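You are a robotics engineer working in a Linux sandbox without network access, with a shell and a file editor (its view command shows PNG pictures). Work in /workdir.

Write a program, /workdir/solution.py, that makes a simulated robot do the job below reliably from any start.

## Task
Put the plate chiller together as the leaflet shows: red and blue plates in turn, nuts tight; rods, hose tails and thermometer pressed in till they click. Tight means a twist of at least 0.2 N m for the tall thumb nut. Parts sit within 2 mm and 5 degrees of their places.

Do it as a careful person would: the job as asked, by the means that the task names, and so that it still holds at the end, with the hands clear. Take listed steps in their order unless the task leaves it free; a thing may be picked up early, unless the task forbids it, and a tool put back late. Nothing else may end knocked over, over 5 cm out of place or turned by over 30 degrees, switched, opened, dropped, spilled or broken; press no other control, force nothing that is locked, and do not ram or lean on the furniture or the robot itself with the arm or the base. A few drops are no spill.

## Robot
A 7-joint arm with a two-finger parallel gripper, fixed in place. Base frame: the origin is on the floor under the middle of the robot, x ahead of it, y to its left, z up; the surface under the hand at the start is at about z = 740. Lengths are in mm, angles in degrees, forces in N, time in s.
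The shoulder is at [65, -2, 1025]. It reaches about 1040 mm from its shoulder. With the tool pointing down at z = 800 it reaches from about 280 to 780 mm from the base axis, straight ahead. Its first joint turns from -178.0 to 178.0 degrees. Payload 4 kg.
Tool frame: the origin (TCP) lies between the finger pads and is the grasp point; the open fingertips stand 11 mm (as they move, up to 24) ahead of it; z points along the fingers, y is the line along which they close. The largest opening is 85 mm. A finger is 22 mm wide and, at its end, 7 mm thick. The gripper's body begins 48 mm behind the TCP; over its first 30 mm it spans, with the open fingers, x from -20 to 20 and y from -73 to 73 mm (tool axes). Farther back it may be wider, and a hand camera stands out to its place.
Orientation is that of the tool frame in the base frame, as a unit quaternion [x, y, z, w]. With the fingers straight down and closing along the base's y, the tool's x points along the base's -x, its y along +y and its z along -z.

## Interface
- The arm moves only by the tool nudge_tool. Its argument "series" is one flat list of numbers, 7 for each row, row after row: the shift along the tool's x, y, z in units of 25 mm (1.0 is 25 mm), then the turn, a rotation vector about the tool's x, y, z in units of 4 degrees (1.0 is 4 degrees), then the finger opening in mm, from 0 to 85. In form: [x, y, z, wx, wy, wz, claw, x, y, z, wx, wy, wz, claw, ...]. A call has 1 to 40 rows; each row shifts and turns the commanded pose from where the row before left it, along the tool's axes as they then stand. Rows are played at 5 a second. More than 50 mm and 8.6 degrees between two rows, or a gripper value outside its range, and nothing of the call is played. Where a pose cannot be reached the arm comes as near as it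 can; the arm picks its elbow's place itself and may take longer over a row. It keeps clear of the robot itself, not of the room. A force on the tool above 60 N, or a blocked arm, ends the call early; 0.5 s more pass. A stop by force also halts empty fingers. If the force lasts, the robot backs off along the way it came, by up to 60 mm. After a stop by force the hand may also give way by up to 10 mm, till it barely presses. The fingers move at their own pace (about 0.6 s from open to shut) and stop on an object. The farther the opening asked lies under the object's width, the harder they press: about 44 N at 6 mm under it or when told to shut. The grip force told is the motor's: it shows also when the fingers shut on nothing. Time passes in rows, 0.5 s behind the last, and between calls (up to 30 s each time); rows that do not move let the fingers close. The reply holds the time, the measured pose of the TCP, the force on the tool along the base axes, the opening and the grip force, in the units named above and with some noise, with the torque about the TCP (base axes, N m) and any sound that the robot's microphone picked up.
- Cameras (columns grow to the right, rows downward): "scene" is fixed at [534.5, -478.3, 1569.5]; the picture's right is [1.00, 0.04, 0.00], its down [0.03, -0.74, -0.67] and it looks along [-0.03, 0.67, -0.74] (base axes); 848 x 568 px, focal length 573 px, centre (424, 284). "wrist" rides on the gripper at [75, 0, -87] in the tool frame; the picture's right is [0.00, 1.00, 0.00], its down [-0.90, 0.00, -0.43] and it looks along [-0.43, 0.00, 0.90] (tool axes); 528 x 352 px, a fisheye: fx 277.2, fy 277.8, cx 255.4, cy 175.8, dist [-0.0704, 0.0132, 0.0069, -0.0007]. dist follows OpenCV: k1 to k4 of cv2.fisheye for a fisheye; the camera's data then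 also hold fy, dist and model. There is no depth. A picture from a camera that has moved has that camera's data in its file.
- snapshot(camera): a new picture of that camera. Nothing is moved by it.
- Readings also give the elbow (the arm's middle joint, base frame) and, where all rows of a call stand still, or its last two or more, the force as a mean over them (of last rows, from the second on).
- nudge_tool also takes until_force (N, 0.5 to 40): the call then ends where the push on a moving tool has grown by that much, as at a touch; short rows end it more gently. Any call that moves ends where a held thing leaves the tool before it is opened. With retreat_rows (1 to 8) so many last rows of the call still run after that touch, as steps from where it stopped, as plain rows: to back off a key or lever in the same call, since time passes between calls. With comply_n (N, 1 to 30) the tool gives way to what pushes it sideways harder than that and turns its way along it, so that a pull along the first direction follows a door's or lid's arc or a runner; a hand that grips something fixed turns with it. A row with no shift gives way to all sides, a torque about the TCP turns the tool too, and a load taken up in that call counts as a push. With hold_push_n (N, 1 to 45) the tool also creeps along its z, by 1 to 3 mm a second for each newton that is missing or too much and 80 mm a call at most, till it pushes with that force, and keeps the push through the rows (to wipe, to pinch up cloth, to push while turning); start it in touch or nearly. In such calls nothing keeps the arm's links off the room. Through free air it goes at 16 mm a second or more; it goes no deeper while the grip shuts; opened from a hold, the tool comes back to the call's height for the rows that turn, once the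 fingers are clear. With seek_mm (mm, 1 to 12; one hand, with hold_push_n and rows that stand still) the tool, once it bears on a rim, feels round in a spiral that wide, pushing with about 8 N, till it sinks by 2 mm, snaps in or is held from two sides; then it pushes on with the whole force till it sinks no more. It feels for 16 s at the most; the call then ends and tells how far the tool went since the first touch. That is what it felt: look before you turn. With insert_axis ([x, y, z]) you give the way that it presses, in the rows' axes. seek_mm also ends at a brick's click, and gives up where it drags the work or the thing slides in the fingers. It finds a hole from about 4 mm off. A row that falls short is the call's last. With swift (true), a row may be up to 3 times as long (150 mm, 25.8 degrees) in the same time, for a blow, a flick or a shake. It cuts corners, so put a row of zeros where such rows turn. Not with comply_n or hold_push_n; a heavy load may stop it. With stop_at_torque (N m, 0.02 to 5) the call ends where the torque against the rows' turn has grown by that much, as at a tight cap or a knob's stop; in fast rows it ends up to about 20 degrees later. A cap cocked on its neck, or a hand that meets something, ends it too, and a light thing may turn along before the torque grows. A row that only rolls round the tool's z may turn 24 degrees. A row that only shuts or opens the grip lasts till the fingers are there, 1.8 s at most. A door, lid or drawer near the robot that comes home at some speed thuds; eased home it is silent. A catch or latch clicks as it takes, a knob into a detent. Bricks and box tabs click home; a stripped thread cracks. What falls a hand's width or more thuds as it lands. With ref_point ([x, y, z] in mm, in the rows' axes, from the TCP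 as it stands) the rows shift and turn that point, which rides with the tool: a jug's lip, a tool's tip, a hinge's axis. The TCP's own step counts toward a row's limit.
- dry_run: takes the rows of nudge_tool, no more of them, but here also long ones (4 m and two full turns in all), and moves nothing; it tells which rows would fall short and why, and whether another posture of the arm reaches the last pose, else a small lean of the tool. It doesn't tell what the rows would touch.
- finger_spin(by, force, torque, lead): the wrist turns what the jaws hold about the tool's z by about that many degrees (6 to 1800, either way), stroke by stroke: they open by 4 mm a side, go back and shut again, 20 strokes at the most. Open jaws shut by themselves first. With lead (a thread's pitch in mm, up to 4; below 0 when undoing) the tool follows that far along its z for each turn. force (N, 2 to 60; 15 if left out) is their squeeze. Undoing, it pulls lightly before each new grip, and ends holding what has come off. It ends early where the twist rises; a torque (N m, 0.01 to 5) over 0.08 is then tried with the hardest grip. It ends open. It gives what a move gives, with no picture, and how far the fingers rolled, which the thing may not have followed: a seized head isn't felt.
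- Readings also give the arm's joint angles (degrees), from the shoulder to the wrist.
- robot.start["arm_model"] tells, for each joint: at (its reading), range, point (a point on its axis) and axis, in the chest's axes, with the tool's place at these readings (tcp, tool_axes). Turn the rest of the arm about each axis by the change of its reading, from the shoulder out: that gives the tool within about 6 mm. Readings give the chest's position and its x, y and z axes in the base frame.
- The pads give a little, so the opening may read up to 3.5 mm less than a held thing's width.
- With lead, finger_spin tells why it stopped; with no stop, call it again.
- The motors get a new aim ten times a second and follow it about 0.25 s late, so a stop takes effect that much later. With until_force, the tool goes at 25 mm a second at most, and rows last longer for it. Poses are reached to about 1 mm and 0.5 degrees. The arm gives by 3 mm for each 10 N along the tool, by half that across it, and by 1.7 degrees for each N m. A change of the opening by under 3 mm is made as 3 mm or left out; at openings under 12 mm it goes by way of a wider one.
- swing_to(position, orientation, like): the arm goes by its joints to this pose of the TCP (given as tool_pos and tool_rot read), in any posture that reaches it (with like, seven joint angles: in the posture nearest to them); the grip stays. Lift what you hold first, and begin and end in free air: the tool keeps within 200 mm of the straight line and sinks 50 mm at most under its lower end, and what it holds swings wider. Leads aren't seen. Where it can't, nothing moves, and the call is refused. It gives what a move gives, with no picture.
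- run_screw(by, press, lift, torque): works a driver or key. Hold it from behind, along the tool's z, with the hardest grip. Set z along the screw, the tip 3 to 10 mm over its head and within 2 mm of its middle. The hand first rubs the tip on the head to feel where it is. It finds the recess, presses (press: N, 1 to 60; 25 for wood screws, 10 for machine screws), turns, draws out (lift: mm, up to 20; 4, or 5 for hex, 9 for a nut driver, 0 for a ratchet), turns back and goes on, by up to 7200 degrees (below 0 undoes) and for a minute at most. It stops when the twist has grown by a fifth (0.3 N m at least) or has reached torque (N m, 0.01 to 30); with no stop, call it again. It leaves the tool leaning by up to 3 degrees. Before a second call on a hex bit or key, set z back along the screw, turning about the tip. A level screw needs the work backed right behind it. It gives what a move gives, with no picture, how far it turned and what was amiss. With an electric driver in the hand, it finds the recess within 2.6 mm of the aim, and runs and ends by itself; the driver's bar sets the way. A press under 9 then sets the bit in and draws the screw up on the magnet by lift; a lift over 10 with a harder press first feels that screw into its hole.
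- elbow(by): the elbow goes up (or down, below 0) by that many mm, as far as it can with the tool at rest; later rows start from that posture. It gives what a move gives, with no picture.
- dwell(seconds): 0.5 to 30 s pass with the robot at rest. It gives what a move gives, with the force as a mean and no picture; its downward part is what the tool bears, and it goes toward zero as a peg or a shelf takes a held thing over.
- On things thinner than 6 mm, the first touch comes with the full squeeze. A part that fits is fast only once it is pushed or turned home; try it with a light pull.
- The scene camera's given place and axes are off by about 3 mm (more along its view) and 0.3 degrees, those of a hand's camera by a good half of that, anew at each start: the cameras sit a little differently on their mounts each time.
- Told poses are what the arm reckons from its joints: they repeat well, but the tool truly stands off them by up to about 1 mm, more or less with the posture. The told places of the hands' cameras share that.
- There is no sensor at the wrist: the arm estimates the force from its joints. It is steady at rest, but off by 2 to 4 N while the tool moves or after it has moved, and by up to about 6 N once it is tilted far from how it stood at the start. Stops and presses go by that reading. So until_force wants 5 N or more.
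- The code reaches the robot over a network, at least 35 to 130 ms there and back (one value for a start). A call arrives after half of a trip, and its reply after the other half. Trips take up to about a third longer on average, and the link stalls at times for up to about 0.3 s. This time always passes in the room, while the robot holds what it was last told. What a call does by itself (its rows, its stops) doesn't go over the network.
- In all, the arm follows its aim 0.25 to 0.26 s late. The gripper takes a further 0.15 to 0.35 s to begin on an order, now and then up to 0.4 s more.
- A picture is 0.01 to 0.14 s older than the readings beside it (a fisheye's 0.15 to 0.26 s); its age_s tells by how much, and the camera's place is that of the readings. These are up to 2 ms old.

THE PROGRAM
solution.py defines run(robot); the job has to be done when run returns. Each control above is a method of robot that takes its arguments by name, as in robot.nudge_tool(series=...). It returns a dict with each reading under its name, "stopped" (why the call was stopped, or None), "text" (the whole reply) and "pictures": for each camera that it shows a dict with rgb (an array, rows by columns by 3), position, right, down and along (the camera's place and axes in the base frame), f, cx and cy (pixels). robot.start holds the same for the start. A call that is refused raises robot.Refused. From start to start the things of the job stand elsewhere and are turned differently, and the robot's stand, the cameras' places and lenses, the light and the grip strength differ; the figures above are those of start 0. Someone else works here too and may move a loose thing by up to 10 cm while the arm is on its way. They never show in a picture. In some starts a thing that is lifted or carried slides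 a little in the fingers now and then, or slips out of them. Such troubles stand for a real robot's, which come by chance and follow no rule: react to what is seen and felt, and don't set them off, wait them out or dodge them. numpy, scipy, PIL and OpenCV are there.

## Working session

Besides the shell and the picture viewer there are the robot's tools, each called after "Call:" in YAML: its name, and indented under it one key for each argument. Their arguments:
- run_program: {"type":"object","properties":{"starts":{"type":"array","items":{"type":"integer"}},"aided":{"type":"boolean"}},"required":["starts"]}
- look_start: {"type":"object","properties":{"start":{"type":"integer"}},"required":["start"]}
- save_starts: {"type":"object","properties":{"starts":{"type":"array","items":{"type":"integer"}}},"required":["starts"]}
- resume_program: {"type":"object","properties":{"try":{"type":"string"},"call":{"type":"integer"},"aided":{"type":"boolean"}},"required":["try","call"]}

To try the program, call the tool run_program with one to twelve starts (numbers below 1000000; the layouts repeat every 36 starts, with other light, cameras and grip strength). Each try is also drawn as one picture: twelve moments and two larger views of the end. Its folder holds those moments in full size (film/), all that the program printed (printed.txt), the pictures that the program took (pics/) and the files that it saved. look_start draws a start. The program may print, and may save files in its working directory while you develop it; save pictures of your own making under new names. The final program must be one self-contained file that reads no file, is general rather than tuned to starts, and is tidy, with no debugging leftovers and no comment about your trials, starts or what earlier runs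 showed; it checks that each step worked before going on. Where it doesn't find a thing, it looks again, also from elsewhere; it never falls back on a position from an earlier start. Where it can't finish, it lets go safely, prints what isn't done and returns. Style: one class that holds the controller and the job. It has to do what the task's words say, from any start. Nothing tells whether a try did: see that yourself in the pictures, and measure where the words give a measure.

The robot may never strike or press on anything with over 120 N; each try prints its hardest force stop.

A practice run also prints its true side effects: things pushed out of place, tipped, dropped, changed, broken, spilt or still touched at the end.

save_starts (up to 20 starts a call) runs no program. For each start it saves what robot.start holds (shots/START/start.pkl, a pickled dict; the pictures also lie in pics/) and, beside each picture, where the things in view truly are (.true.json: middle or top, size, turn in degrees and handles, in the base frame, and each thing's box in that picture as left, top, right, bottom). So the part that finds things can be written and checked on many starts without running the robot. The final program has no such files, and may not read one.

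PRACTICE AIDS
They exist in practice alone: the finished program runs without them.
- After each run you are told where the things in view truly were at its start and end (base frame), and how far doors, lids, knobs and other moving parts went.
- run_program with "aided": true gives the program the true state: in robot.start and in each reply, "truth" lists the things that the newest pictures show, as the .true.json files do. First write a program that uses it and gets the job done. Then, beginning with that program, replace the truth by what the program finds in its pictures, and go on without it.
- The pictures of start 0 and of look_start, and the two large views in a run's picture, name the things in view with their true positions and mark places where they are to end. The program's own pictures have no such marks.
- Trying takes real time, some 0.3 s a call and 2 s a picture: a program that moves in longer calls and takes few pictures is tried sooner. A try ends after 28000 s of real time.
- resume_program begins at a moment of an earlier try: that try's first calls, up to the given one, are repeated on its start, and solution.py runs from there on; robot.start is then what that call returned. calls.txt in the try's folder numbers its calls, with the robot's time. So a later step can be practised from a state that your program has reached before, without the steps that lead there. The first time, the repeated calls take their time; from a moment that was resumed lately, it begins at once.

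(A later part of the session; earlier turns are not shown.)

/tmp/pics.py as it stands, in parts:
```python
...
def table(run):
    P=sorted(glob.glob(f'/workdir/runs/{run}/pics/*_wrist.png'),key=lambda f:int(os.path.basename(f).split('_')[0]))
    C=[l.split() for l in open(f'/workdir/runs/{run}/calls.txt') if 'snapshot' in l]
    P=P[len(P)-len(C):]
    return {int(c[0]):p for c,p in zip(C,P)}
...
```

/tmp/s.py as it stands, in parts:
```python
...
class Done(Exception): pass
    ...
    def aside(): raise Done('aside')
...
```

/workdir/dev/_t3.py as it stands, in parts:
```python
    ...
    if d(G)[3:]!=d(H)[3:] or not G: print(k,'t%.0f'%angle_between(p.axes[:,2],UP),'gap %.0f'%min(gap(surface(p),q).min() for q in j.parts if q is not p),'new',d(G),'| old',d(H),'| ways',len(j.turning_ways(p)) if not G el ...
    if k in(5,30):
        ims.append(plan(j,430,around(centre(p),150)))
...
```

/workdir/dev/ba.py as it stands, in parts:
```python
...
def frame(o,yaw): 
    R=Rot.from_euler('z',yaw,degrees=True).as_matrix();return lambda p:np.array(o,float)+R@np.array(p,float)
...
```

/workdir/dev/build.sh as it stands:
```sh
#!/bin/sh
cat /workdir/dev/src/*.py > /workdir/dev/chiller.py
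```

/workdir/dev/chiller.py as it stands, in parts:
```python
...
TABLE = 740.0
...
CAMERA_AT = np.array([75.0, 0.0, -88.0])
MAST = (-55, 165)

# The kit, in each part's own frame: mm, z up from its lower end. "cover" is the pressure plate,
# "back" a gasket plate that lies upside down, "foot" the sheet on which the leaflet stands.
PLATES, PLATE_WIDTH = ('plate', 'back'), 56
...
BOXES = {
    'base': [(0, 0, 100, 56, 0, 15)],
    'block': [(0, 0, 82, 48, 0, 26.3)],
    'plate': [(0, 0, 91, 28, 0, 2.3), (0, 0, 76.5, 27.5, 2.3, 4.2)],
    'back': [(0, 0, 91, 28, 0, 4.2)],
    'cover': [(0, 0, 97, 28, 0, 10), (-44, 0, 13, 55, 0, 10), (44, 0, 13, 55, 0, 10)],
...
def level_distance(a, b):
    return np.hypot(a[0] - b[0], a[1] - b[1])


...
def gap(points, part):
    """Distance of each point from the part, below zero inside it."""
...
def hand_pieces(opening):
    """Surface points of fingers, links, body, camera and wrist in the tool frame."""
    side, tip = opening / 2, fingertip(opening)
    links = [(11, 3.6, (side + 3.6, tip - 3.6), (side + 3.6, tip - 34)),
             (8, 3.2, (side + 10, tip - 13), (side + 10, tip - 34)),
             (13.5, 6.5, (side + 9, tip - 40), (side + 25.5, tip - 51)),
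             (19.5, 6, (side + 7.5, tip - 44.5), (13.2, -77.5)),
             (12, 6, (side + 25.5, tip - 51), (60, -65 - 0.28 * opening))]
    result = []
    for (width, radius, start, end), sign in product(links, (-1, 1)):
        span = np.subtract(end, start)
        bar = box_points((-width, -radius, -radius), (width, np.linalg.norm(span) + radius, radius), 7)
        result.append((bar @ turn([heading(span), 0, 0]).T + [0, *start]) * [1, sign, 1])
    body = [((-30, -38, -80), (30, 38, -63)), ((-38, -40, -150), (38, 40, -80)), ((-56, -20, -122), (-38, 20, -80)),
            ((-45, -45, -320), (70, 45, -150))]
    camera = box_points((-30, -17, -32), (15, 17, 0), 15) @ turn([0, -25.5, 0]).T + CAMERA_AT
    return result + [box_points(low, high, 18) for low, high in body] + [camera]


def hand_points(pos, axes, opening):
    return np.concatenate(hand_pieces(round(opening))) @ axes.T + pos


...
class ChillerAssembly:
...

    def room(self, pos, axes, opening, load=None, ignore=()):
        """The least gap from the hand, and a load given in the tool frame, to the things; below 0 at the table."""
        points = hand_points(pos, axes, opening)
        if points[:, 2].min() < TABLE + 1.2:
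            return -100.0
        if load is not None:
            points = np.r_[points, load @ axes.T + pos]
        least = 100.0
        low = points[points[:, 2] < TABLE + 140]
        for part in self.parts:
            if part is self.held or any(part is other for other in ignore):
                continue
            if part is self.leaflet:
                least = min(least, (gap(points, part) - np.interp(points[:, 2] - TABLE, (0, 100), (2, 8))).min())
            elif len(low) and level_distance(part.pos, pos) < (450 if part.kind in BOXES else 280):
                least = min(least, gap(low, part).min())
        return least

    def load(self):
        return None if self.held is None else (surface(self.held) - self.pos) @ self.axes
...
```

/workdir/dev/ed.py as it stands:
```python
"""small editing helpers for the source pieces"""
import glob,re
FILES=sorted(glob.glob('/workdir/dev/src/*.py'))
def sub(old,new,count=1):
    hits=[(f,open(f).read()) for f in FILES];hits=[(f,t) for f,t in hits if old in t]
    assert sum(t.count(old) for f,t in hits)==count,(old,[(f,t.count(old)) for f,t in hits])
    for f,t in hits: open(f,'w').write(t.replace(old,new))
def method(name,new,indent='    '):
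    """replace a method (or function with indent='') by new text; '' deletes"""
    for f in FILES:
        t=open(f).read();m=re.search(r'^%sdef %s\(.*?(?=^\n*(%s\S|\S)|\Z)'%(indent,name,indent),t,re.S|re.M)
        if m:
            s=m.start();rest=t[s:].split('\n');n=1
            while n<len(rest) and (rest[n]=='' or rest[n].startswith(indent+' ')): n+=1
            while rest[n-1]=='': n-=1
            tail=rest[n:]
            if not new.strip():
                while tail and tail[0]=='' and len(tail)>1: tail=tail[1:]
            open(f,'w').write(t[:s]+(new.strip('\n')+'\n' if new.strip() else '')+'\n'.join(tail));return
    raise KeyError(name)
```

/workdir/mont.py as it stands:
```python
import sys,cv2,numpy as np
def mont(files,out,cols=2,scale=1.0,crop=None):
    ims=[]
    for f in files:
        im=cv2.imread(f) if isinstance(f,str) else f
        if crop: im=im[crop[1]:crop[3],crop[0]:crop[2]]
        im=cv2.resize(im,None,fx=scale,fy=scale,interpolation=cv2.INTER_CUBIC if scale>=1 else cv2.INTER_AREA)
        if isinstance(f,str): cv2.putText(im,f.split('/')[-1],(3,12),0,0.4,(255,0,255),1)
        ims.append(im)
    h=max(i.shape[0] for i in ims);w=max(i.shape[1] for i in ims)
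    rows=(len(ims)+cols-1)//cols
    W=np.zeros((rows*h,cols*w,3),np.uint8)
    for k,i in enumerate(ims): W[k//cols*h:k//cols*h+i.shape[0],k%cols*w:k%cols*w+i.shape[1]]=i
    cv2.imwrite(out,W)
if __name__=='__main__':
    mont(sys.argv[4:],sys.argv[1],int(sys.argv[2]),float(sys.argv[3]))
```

View /workdir/v/a.png

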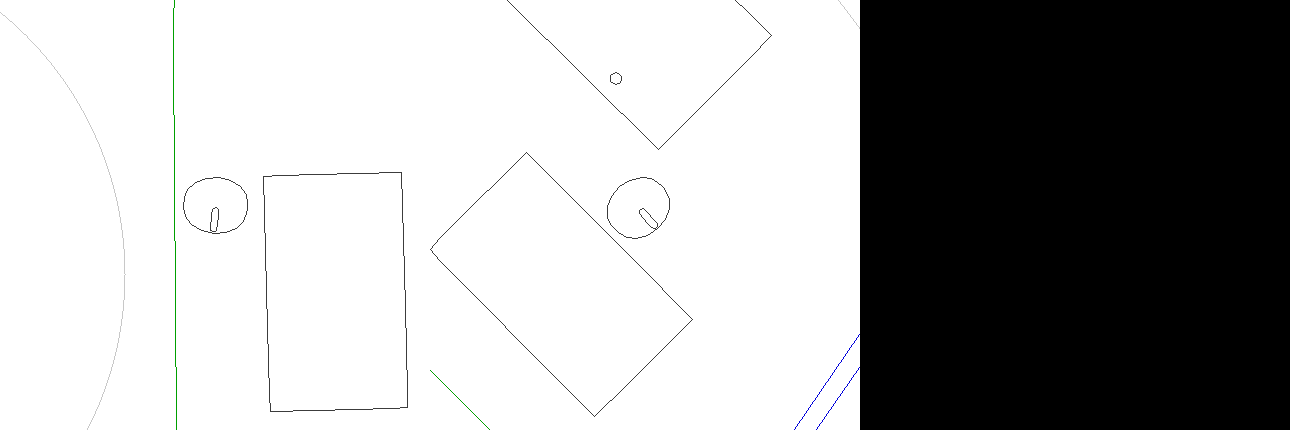

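```bash
cd /workdir/dev; cat > /tmp/e.py <<'E'
import sys; sys.path.insert(0,'/workdir/dev')
from ed import *
sub('''    links = [(11, 3.6, (side + 3.6, tip - 3.6), (side + 3.6, tip - 34)),
             (8, 3.2, (side + 10, tip - 13), (side + 10, tip - 34)),
''','''    links = [(8, 3.2, (side + 10, tip - 13), (side + 10, tip - 34)),
             (11, 3.6, (side + 3.6, tip - 3.6), (side + 3.6, tip - 34)),
''')
sub('"""Surface points of fingers, links, body, camera and wrist in the tool frame."""','"""Surface points in the tool frame: the ribs on the fingers\' backs, the fingers, links, body, wrist and camera."""')
method('room','''    def room(self, pos, axes, opening, load=None, ignore=()):
        """The least gap from the hand, and a load given in the tool frame, to the things; below 0 at the table."""
        points = hand_points(pos, axes, opening)
        if points[:, 2].min() < TABLE + 1.2:
            return -100.0
        if load is not None:
            points = np.r_[points, load @ axes.T + pos]
        least, low = 100.0, np.flatnonzero(points[:, 2] < TABLE + 140)
        on_ribs = low < 2 * len(hand_pieces(round(opening))[0])
        for part in self.parts:
            if part is self.held or any(part is other for other in ignore):
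                continue
            if part is self.leaflet:
                least = min(least, (gap(points, part) - np.interp(points[:, 2] - TABLE, (0, 100), (2, 8))).min())
            elif len(low) and level_distance(part.pos, pos) < (450 if part.kind in BOXES else 280):
                give = 0 if part is self.base or part.fixed else RIB_GIVE
                least = min(least, (gap(points[low], part) + give * on_ribs).min())
        return least
''')
sub('''MAST = (-55, 165)
''','''MAST = (-55, 165)
# How far the sloping rib on a finger's back may nudge a loose thing aside.
RIB_GIVE = 6.0
''')
E
python3 /tmp/e.py; sh build.sh; awk 'length>130' chiller.py; sed -i 's/    if k in(5,30):/    if 0:/; /^mont/d' _t3.py; timeout 500 python3 _t3.py; cd ../runs; for r in 148 149; do echo == $r; wc -l 026_start$r/calls.txt; ls 026_start$r/pics | grep -c png;  ls 026_start$r/pics | grep wrist.png | sort -n | tail -22 | tr '\n' ' '; done; tail -3 026_start148/calls.txt | cut -c1-200; cat /tmp/pics.py
```

```text
0 t43 gap 30 new n6 c13 op60 bite-18 lean43 | old n2 c17 op54 bite-18 lean43 | ways  
1 t43 gap 5 new - | old - | ways 13 13
4 t43 gap 56 new - | old - | ways 13 13
5 t43 gap 12 new - | old - | ways 2 2
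23 t43 gap 47 new - | old - | ways 13 13
24 t43 gap 26 new - | old - | ways 13 13
26 t43 gap 70 new - | old - | ways 13 13
30 t43 gap 6 new - | old - | ways 0 3
== 148
1158 026_start148/calls.txt
101
936_wrist.png 953_wrist.png 968_wrist.png 973_wrist.png 979_wrist.png 997_wrist.png 1006_wrist.png 1024_wrist.png 1039_wrist.png 1048_wrist.png 1065_wrist.png 1080_wrist.png 1095_wrist.png 1104_wrist.png 1122_wrist.png 1136_wrist.png 1153_wrist.png 1161_wrist.png 1178_wrist.png 1192_wrist.png 1199_wrist.png 1207_wrist.png == 149
1228 026_start149/calls.txt
119
1146_wrist.png 1166_wrist.png 1171_wrist.png 1176_wrist.png 1181_wrist.png 1184_wrist.png 1191_wrist.png 1204_wrist.png 1209_wrist.png 1214_wrist.png 1219_wrist.png 1222_wrist.png 1228_wrist.png 1231_wrist.png 1234_wrist.png 1237_wrist.png 1242_wrist.png 1245_wrist.png 1248_wrist.png 1254_wrist.png 1269_wrist.png 1279_wrist.png 1156 1821.0 s nudge_tool
1157 1821.8 s nudge_tool
1158 1823.3 s nudge_tool
import sys,glob,os
sys.path.insert(0,'/workdir')
from mont import mont
def table(run):
    P=sorted(glob.glob(f'/workdir/runs/{run}/pics/*_wrist.png'),key=lambda f:int(os.path.basename(f).split('_')[0]))
    C=[l.split() for l in open(f'/workdir/runs/{run}/calls.txt') if 'snapshot' in l]
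    P=P[len(P)-len(C):]
    return {int(c[0]):p for c,p in zip(C,P)}
if __name__=='__main__':
    T=table(sys.argv[1]);a,b=int(sys.argv[2]),int(sys.argv[3])
    F=[(c,p) for c,p in T.items() if a<=c<=b];print([(c,os.path.basename(p)) for c,p in F])
    mont([p for c,p in F],'/workdir/v/a.png',3)
```

```bash
cd /workdir; ls dev dev/src; wc -l dev/src/*.py; cat dev/_t3.py; cat dev/build.sh; cat dev/off.py
```

```text
dev:
__pycache__
_t.py
_t2.py
_t3.py
ba.py
base.py
build.sh
c157.py
cam.py
cases.py
chiller.py
core.py
ctl.py
devwrap.py
ed.py
found.pk
lay36.pk
layouts.pk
mk.sh
mklay.py
off.py
plans.py
src
src_015
src_016
src_017
src_018
src_019
src_020
src_022
src_025
src_026
src_027
stock.py
t1.py
t_survey.py
vw.py

dev/src:
10_head.py
20_init.py
30_see.py
40_look.py
50_grip.py
60_job.py
   427 dev/src/10_head.py
   247 dev/src/20_init.py
   332 dev/src/30_see.py
   321 dev/src/40_look.py
   480 dev/src/50_grip.py
   313 dev/src/60_job.py
  2120 total
from off import *
import importlib.util
sp=importlib.util.spec_from_file_location('old','/tmp/old_chiller.py');old=importlib.util.module_from_spec(sp);sp.loader.exec_module(old)
class Stop(Exception): pass
ims=[]
for k in range(36):
    j=lay(k);j.parts=[p for p in j.parts if p.kind not in('rod','plate','cover','nut','tail')]
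    p=next(p for p in j.parts if p.kind=='thermometer')
    o=old.ChillerAssembly.__new__(old.ChillerAssembly);o.__dict__.update(j.__dict__)
    G,H=j.working_grips(p),o.working_grips(p)
    d=lambda G:'-' if not G else 'n%d c%.0f op%.0f bite%.0f lean%.0f'%(len(G),G[0].cost,G[0].opening,G[0].bite,angle_between(G[0].axes[:,2],-UP))
    if d(G)[3:]!=d(H)[3:] or not G: print(k,'t%.0f'%angle_between(p.axes[:,2],UP),'gap %.0f'%min(gap(surface(p),q).min() for q in j.parts if q is not p),'new',d(G),'| old',d(H),'| ways',len(j.turning_ways(p)) if not G else '',len(o.turning_ways(p)) if not H else '')
    if 0:
        ims.append(plan(j,430,around(centre(p),150)))
        g=j.rough_grips(p)[0];print('   rough',g.pos,g.axes[:,2],g.axes[:,1],g.width,g.cost)
        def f(pos,axes,*a,**k): raise Stop(pos,axes)
        j.travel=f;print('   ',[(s,int(g)) for s,g in j.free_shifts(p)])
        try: print(j.shove(p))
        except Stop as e: print('   shove',e.args[0]+30*e.args[1][:,2],e.args[1][:,2])
#!/bin/sh
cat /workdir/dev/src/*.py > /workdir/dev/chiller.py
"""offline helpers"""
import sys,pickle,time; sys.path.insert(0,'/workdir'); sys.path.insert(0,'/workdir/dev')
from chiller import *
from mont import mont
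np.set_printoptions(precision=1,suppress=True,linewidth=200)
RUNS=['012_start0','012_start1','012_start2','012_start5','012_start9','012_start13','012_start15','012_start21','012_start23','012_start29','012_start31']
def job(run):
    V,st=pickle.load(open(f'/workdir/runs/{run}/shots.pkl','rb'))
    j=ChillerAssembly.__new__(ChillerAssembly)
    try: ChillerAssembly.__init__(j,SimpleNamespace(start=st))
    except Exception as e: print('init',e)
    W=[]
    for v in V:
        w=j.develop(v,v['tool_pos'],v['tool_axes'],v['opening']);w.rgb=v['rgb'];w.tag=v.get('tag');w.truth=v.get('truth');w.opening=v['opening'];W.append(w)
    return j,W,st
def overlay(j,view,parts,scale=2,crop=None,mask=False,covering=()):
    im=cv2.resize(view.rgb[...,::-1],None,fx=scale,fy=scale,interpolation=cv2.INTER_CUBIC)
    if mask:
        m=cv2.resize(view.free,None,fx=scale,fy=scale,interpolation=cv2.INTER_NEAREST);c,_=cv2.findContours(m,cv2.RETR_LIST,cv2.CHAIN_APPROX_NONE);cv2.drawContours(im,c,-1,(255,255,0),1)
    for p in parts:
        if p.kind=='rack': continue
        loc,ac,fo,cl=j.measure_lines(p,view,2,covering);of=fo-(project(view,j.mount,loc@p.axes.T+p.pos)*ac).sum(1)
        for q,o,c in zip((project(view,j.mount,loc@p.axes.T+p.pos)+.5)*scale-.5,of,cl):
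            cv2.circle(im,tuple(np.int32(np.round(q*4))),4,(0,255,255) if abs(o)<.9 and c>.5 else (255,0,255),-1,shift=2)
    if crop is not None:
        u=(project(view,j.mount,crop[0][None])[0]+.5)*scale
        im=cv2.getRectSubPix(im,crop[1],(float(u[0]),float(u[1])))
    return im
NAMES={'chiller base':'base','red gasket plate':'plate','blue gasket plate':'plate','black pressure plate':'cover','brass guide rod':'rod','tall thumb nut':'nut'}
def from_truth(t):
    k=NAMES[t['name']];return resting(k,t['centre'],yawed(t['yaw']),t['foot_top_z'][0],t['name'].split()[0] if k=='plate' else None)
def load(run):
    f=open(f'/workdir/runs/{run}/shots.pk','rb');st=pickle.load(f);S=[]
    while 1:
        try: S.append(pickle.load(f))
        except Exception: break
    return st,S
def at(st,S,n):
    """job as it stood when picture n was taken, and the view"""
    import copy
    j=ChillerAssembly(SimpleNamespace(start=st));j.__dict__.update(copy.deepcopy(S[n]['state']));[vars(p).setdefault(k,0) for p in j.parts for k in('misses','screwed','searches','stays')];[vars(p).setdefault('set_downs',[]) for p in j.parts];j.table_axis=None if j.table_outline is None else unit(max(np.diff(cv2.boxPoints(cv2.minAreaRect(np.float32(j.table_outline))),axis=0),key=np.linalg.norm));j.parts+=[thing('foot',p.pos,yawed(heading(p.axes[:,0]))) for p in j.parts[:1] if not any(q.kind=='foot' for q in j.parts)];j.leaflet,j.foot=(j.parts[0],next(p for p in j.parts if p.kind=='foot')) if j.parts else (None,None);j.parts=j.parts and [j.leaflet,j.foot]+[p for p in j.parts if p.kind not in('leaflet','foot')];return j,(view(j,S[n]) if 'rgb' in S[n] else None)
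def view(j,p):
    q=dict(p,rgb=cv2.imdecode(p['rgb'],1));s=p['state'];v=j.develop(q,s['pos'],s['axes'],s['opening']);v.rgb=q['rgb'];v.n=p['n'];return v
def show(run,ns,out='/workdir/v/a.png',cols=3,scale=1,marks=True):
    st,S=load(run);ims=[]
    for n in ns:
        j,v=at(st,S,n);im=overlay(j,v,j.parts if marks else [],scale,covering=[]);cv2.putText(im,'%s #%d %.0f'%(run,n,S[n]['clock']),(3,14),0,.5,(255,0,255),2);ims.append(im)
    if out: mont(ims,out,cols)
    return ims
def plan(j,size=430,window=None,marks=()):
    w=j.table_window() if window is None else window;s=size/max(w[2]-w[0],w[3]-w[1])
    im=np.full((size,size,3),255,np.uint8);P=lambda p:np.int32(np.stack([(p[...,0]-w[0])*s,size-(p[...,1]-w[1])*s],-1))
    cv2.polylines(im,[P(j.table_outline)],True,(0,160,0),1)
    for r in (236,728): cv2.circle(im,tuple(int(v) for v in P(j.shoulder)),int(r*s),(200,200,200),1)
    for p in j.parts:
        c={'red':(0,0,220),'blue':(220,0,0)}.get(p.colour,(60,60,60))
        for q in pieces(p.kind): cv2.polylines(im,[cv2.convexHull(P(q@p.axes.T+p.pos))],True,c,1)
    for m in marks: cv2.circle(im,tuple(int(v) for v in P(m)),int(35*s),(255,0,255),1)
    return im
def layouts():
    for run,(st,parts,outl) in pickle.load(open('/workdir/dev/layouts.pk','rb')).items():
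        j=ChillerAssembly(SimpleNamespace(start=st));j.parts=parts;j.table_outline=outl;[vars(p).setdefault(k,v) for p in parts for k,v in vars(thing('x',0,0)).items()];j.table_axis=unit(max(np.diff(cv2.boxPoints(cv2.minAreaRect(np.float32(outl))),axis=0),key=np.linalg.norm))
        for k in('base','block','cover'): setattr(j,k,next(p for p in parts if p.kind==k))
        yield run,j
import glob,os,copy
def surveys(pattern='01[4-9]_*'):
    return [os.path.basename(os.path.dirname(f)) for f in sorted(glob.glob(f'/workdir/runs/{pattern}/shots.pk'))]
def after_survey(run):
    """job with leaflet, cover and mount as after calibration, and the ten views"""
    st,S=load(run)
    k=next(i for i,s in enumerate(S) if np.any(s['state']['mount']))
    j,_=at(st,S,k);V=[view(j,S[i]) for i in range(k)]
    full=at(st,S,next(i for i,s in enumerate(S) if s['state']['base'] is not None and any(p.kind=='rack' for p in s['state']['parts'])))[0]
    j.parts=[p for p in j.parts if p.kind in('leaflet','cover')];j.base=j.block=None
    return j,V,full
def lay(k,L={}):
    if not L: L.update(pickle.load(open('/workdir/dev/lay36.pk','rb')))
    run,st,state=L[k]
    j,_=at(st,[dict(state=state)],0);j.held=None
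    [vars(p).setdefault(a,b) for p in j.parts for a,b in vars(thing('x',0,0)).items()]
    return j
import json
def clean_views(run,j,lo=0,hi=99999,opening=85):
    """views from the pictures of a run without logging"""
    P=sorted(glob.glob(f'/workdir/runs/{run}/pics/*_wrist.png'),key=lambda f:int(os.path.basename(f).split('_')[0]));V=[]
    for f in P:
        n=int(os.path.basename(f).split('_')[0])
        if lo<=n<=hi:
            c=json.load(open(f[:-4]+'.json'));c['rgb']=cv2.imread(f)[...,::-1].copy()
            lens=np.array([c['right'],c['down'],c['along']]).T
            axes=lens@np.array([[0,1,0],[-.9026,0,-.4305],[-.4305,0,.9026]]);axes=Rotation.from_matrix(axes).as_matrix()
            v=j.develop(c,np.array(c['position'])-axes@[75,0,-87],axes,opening);v.rgb=c['rgb'];v.n=n;V.append(v)
    return V
```

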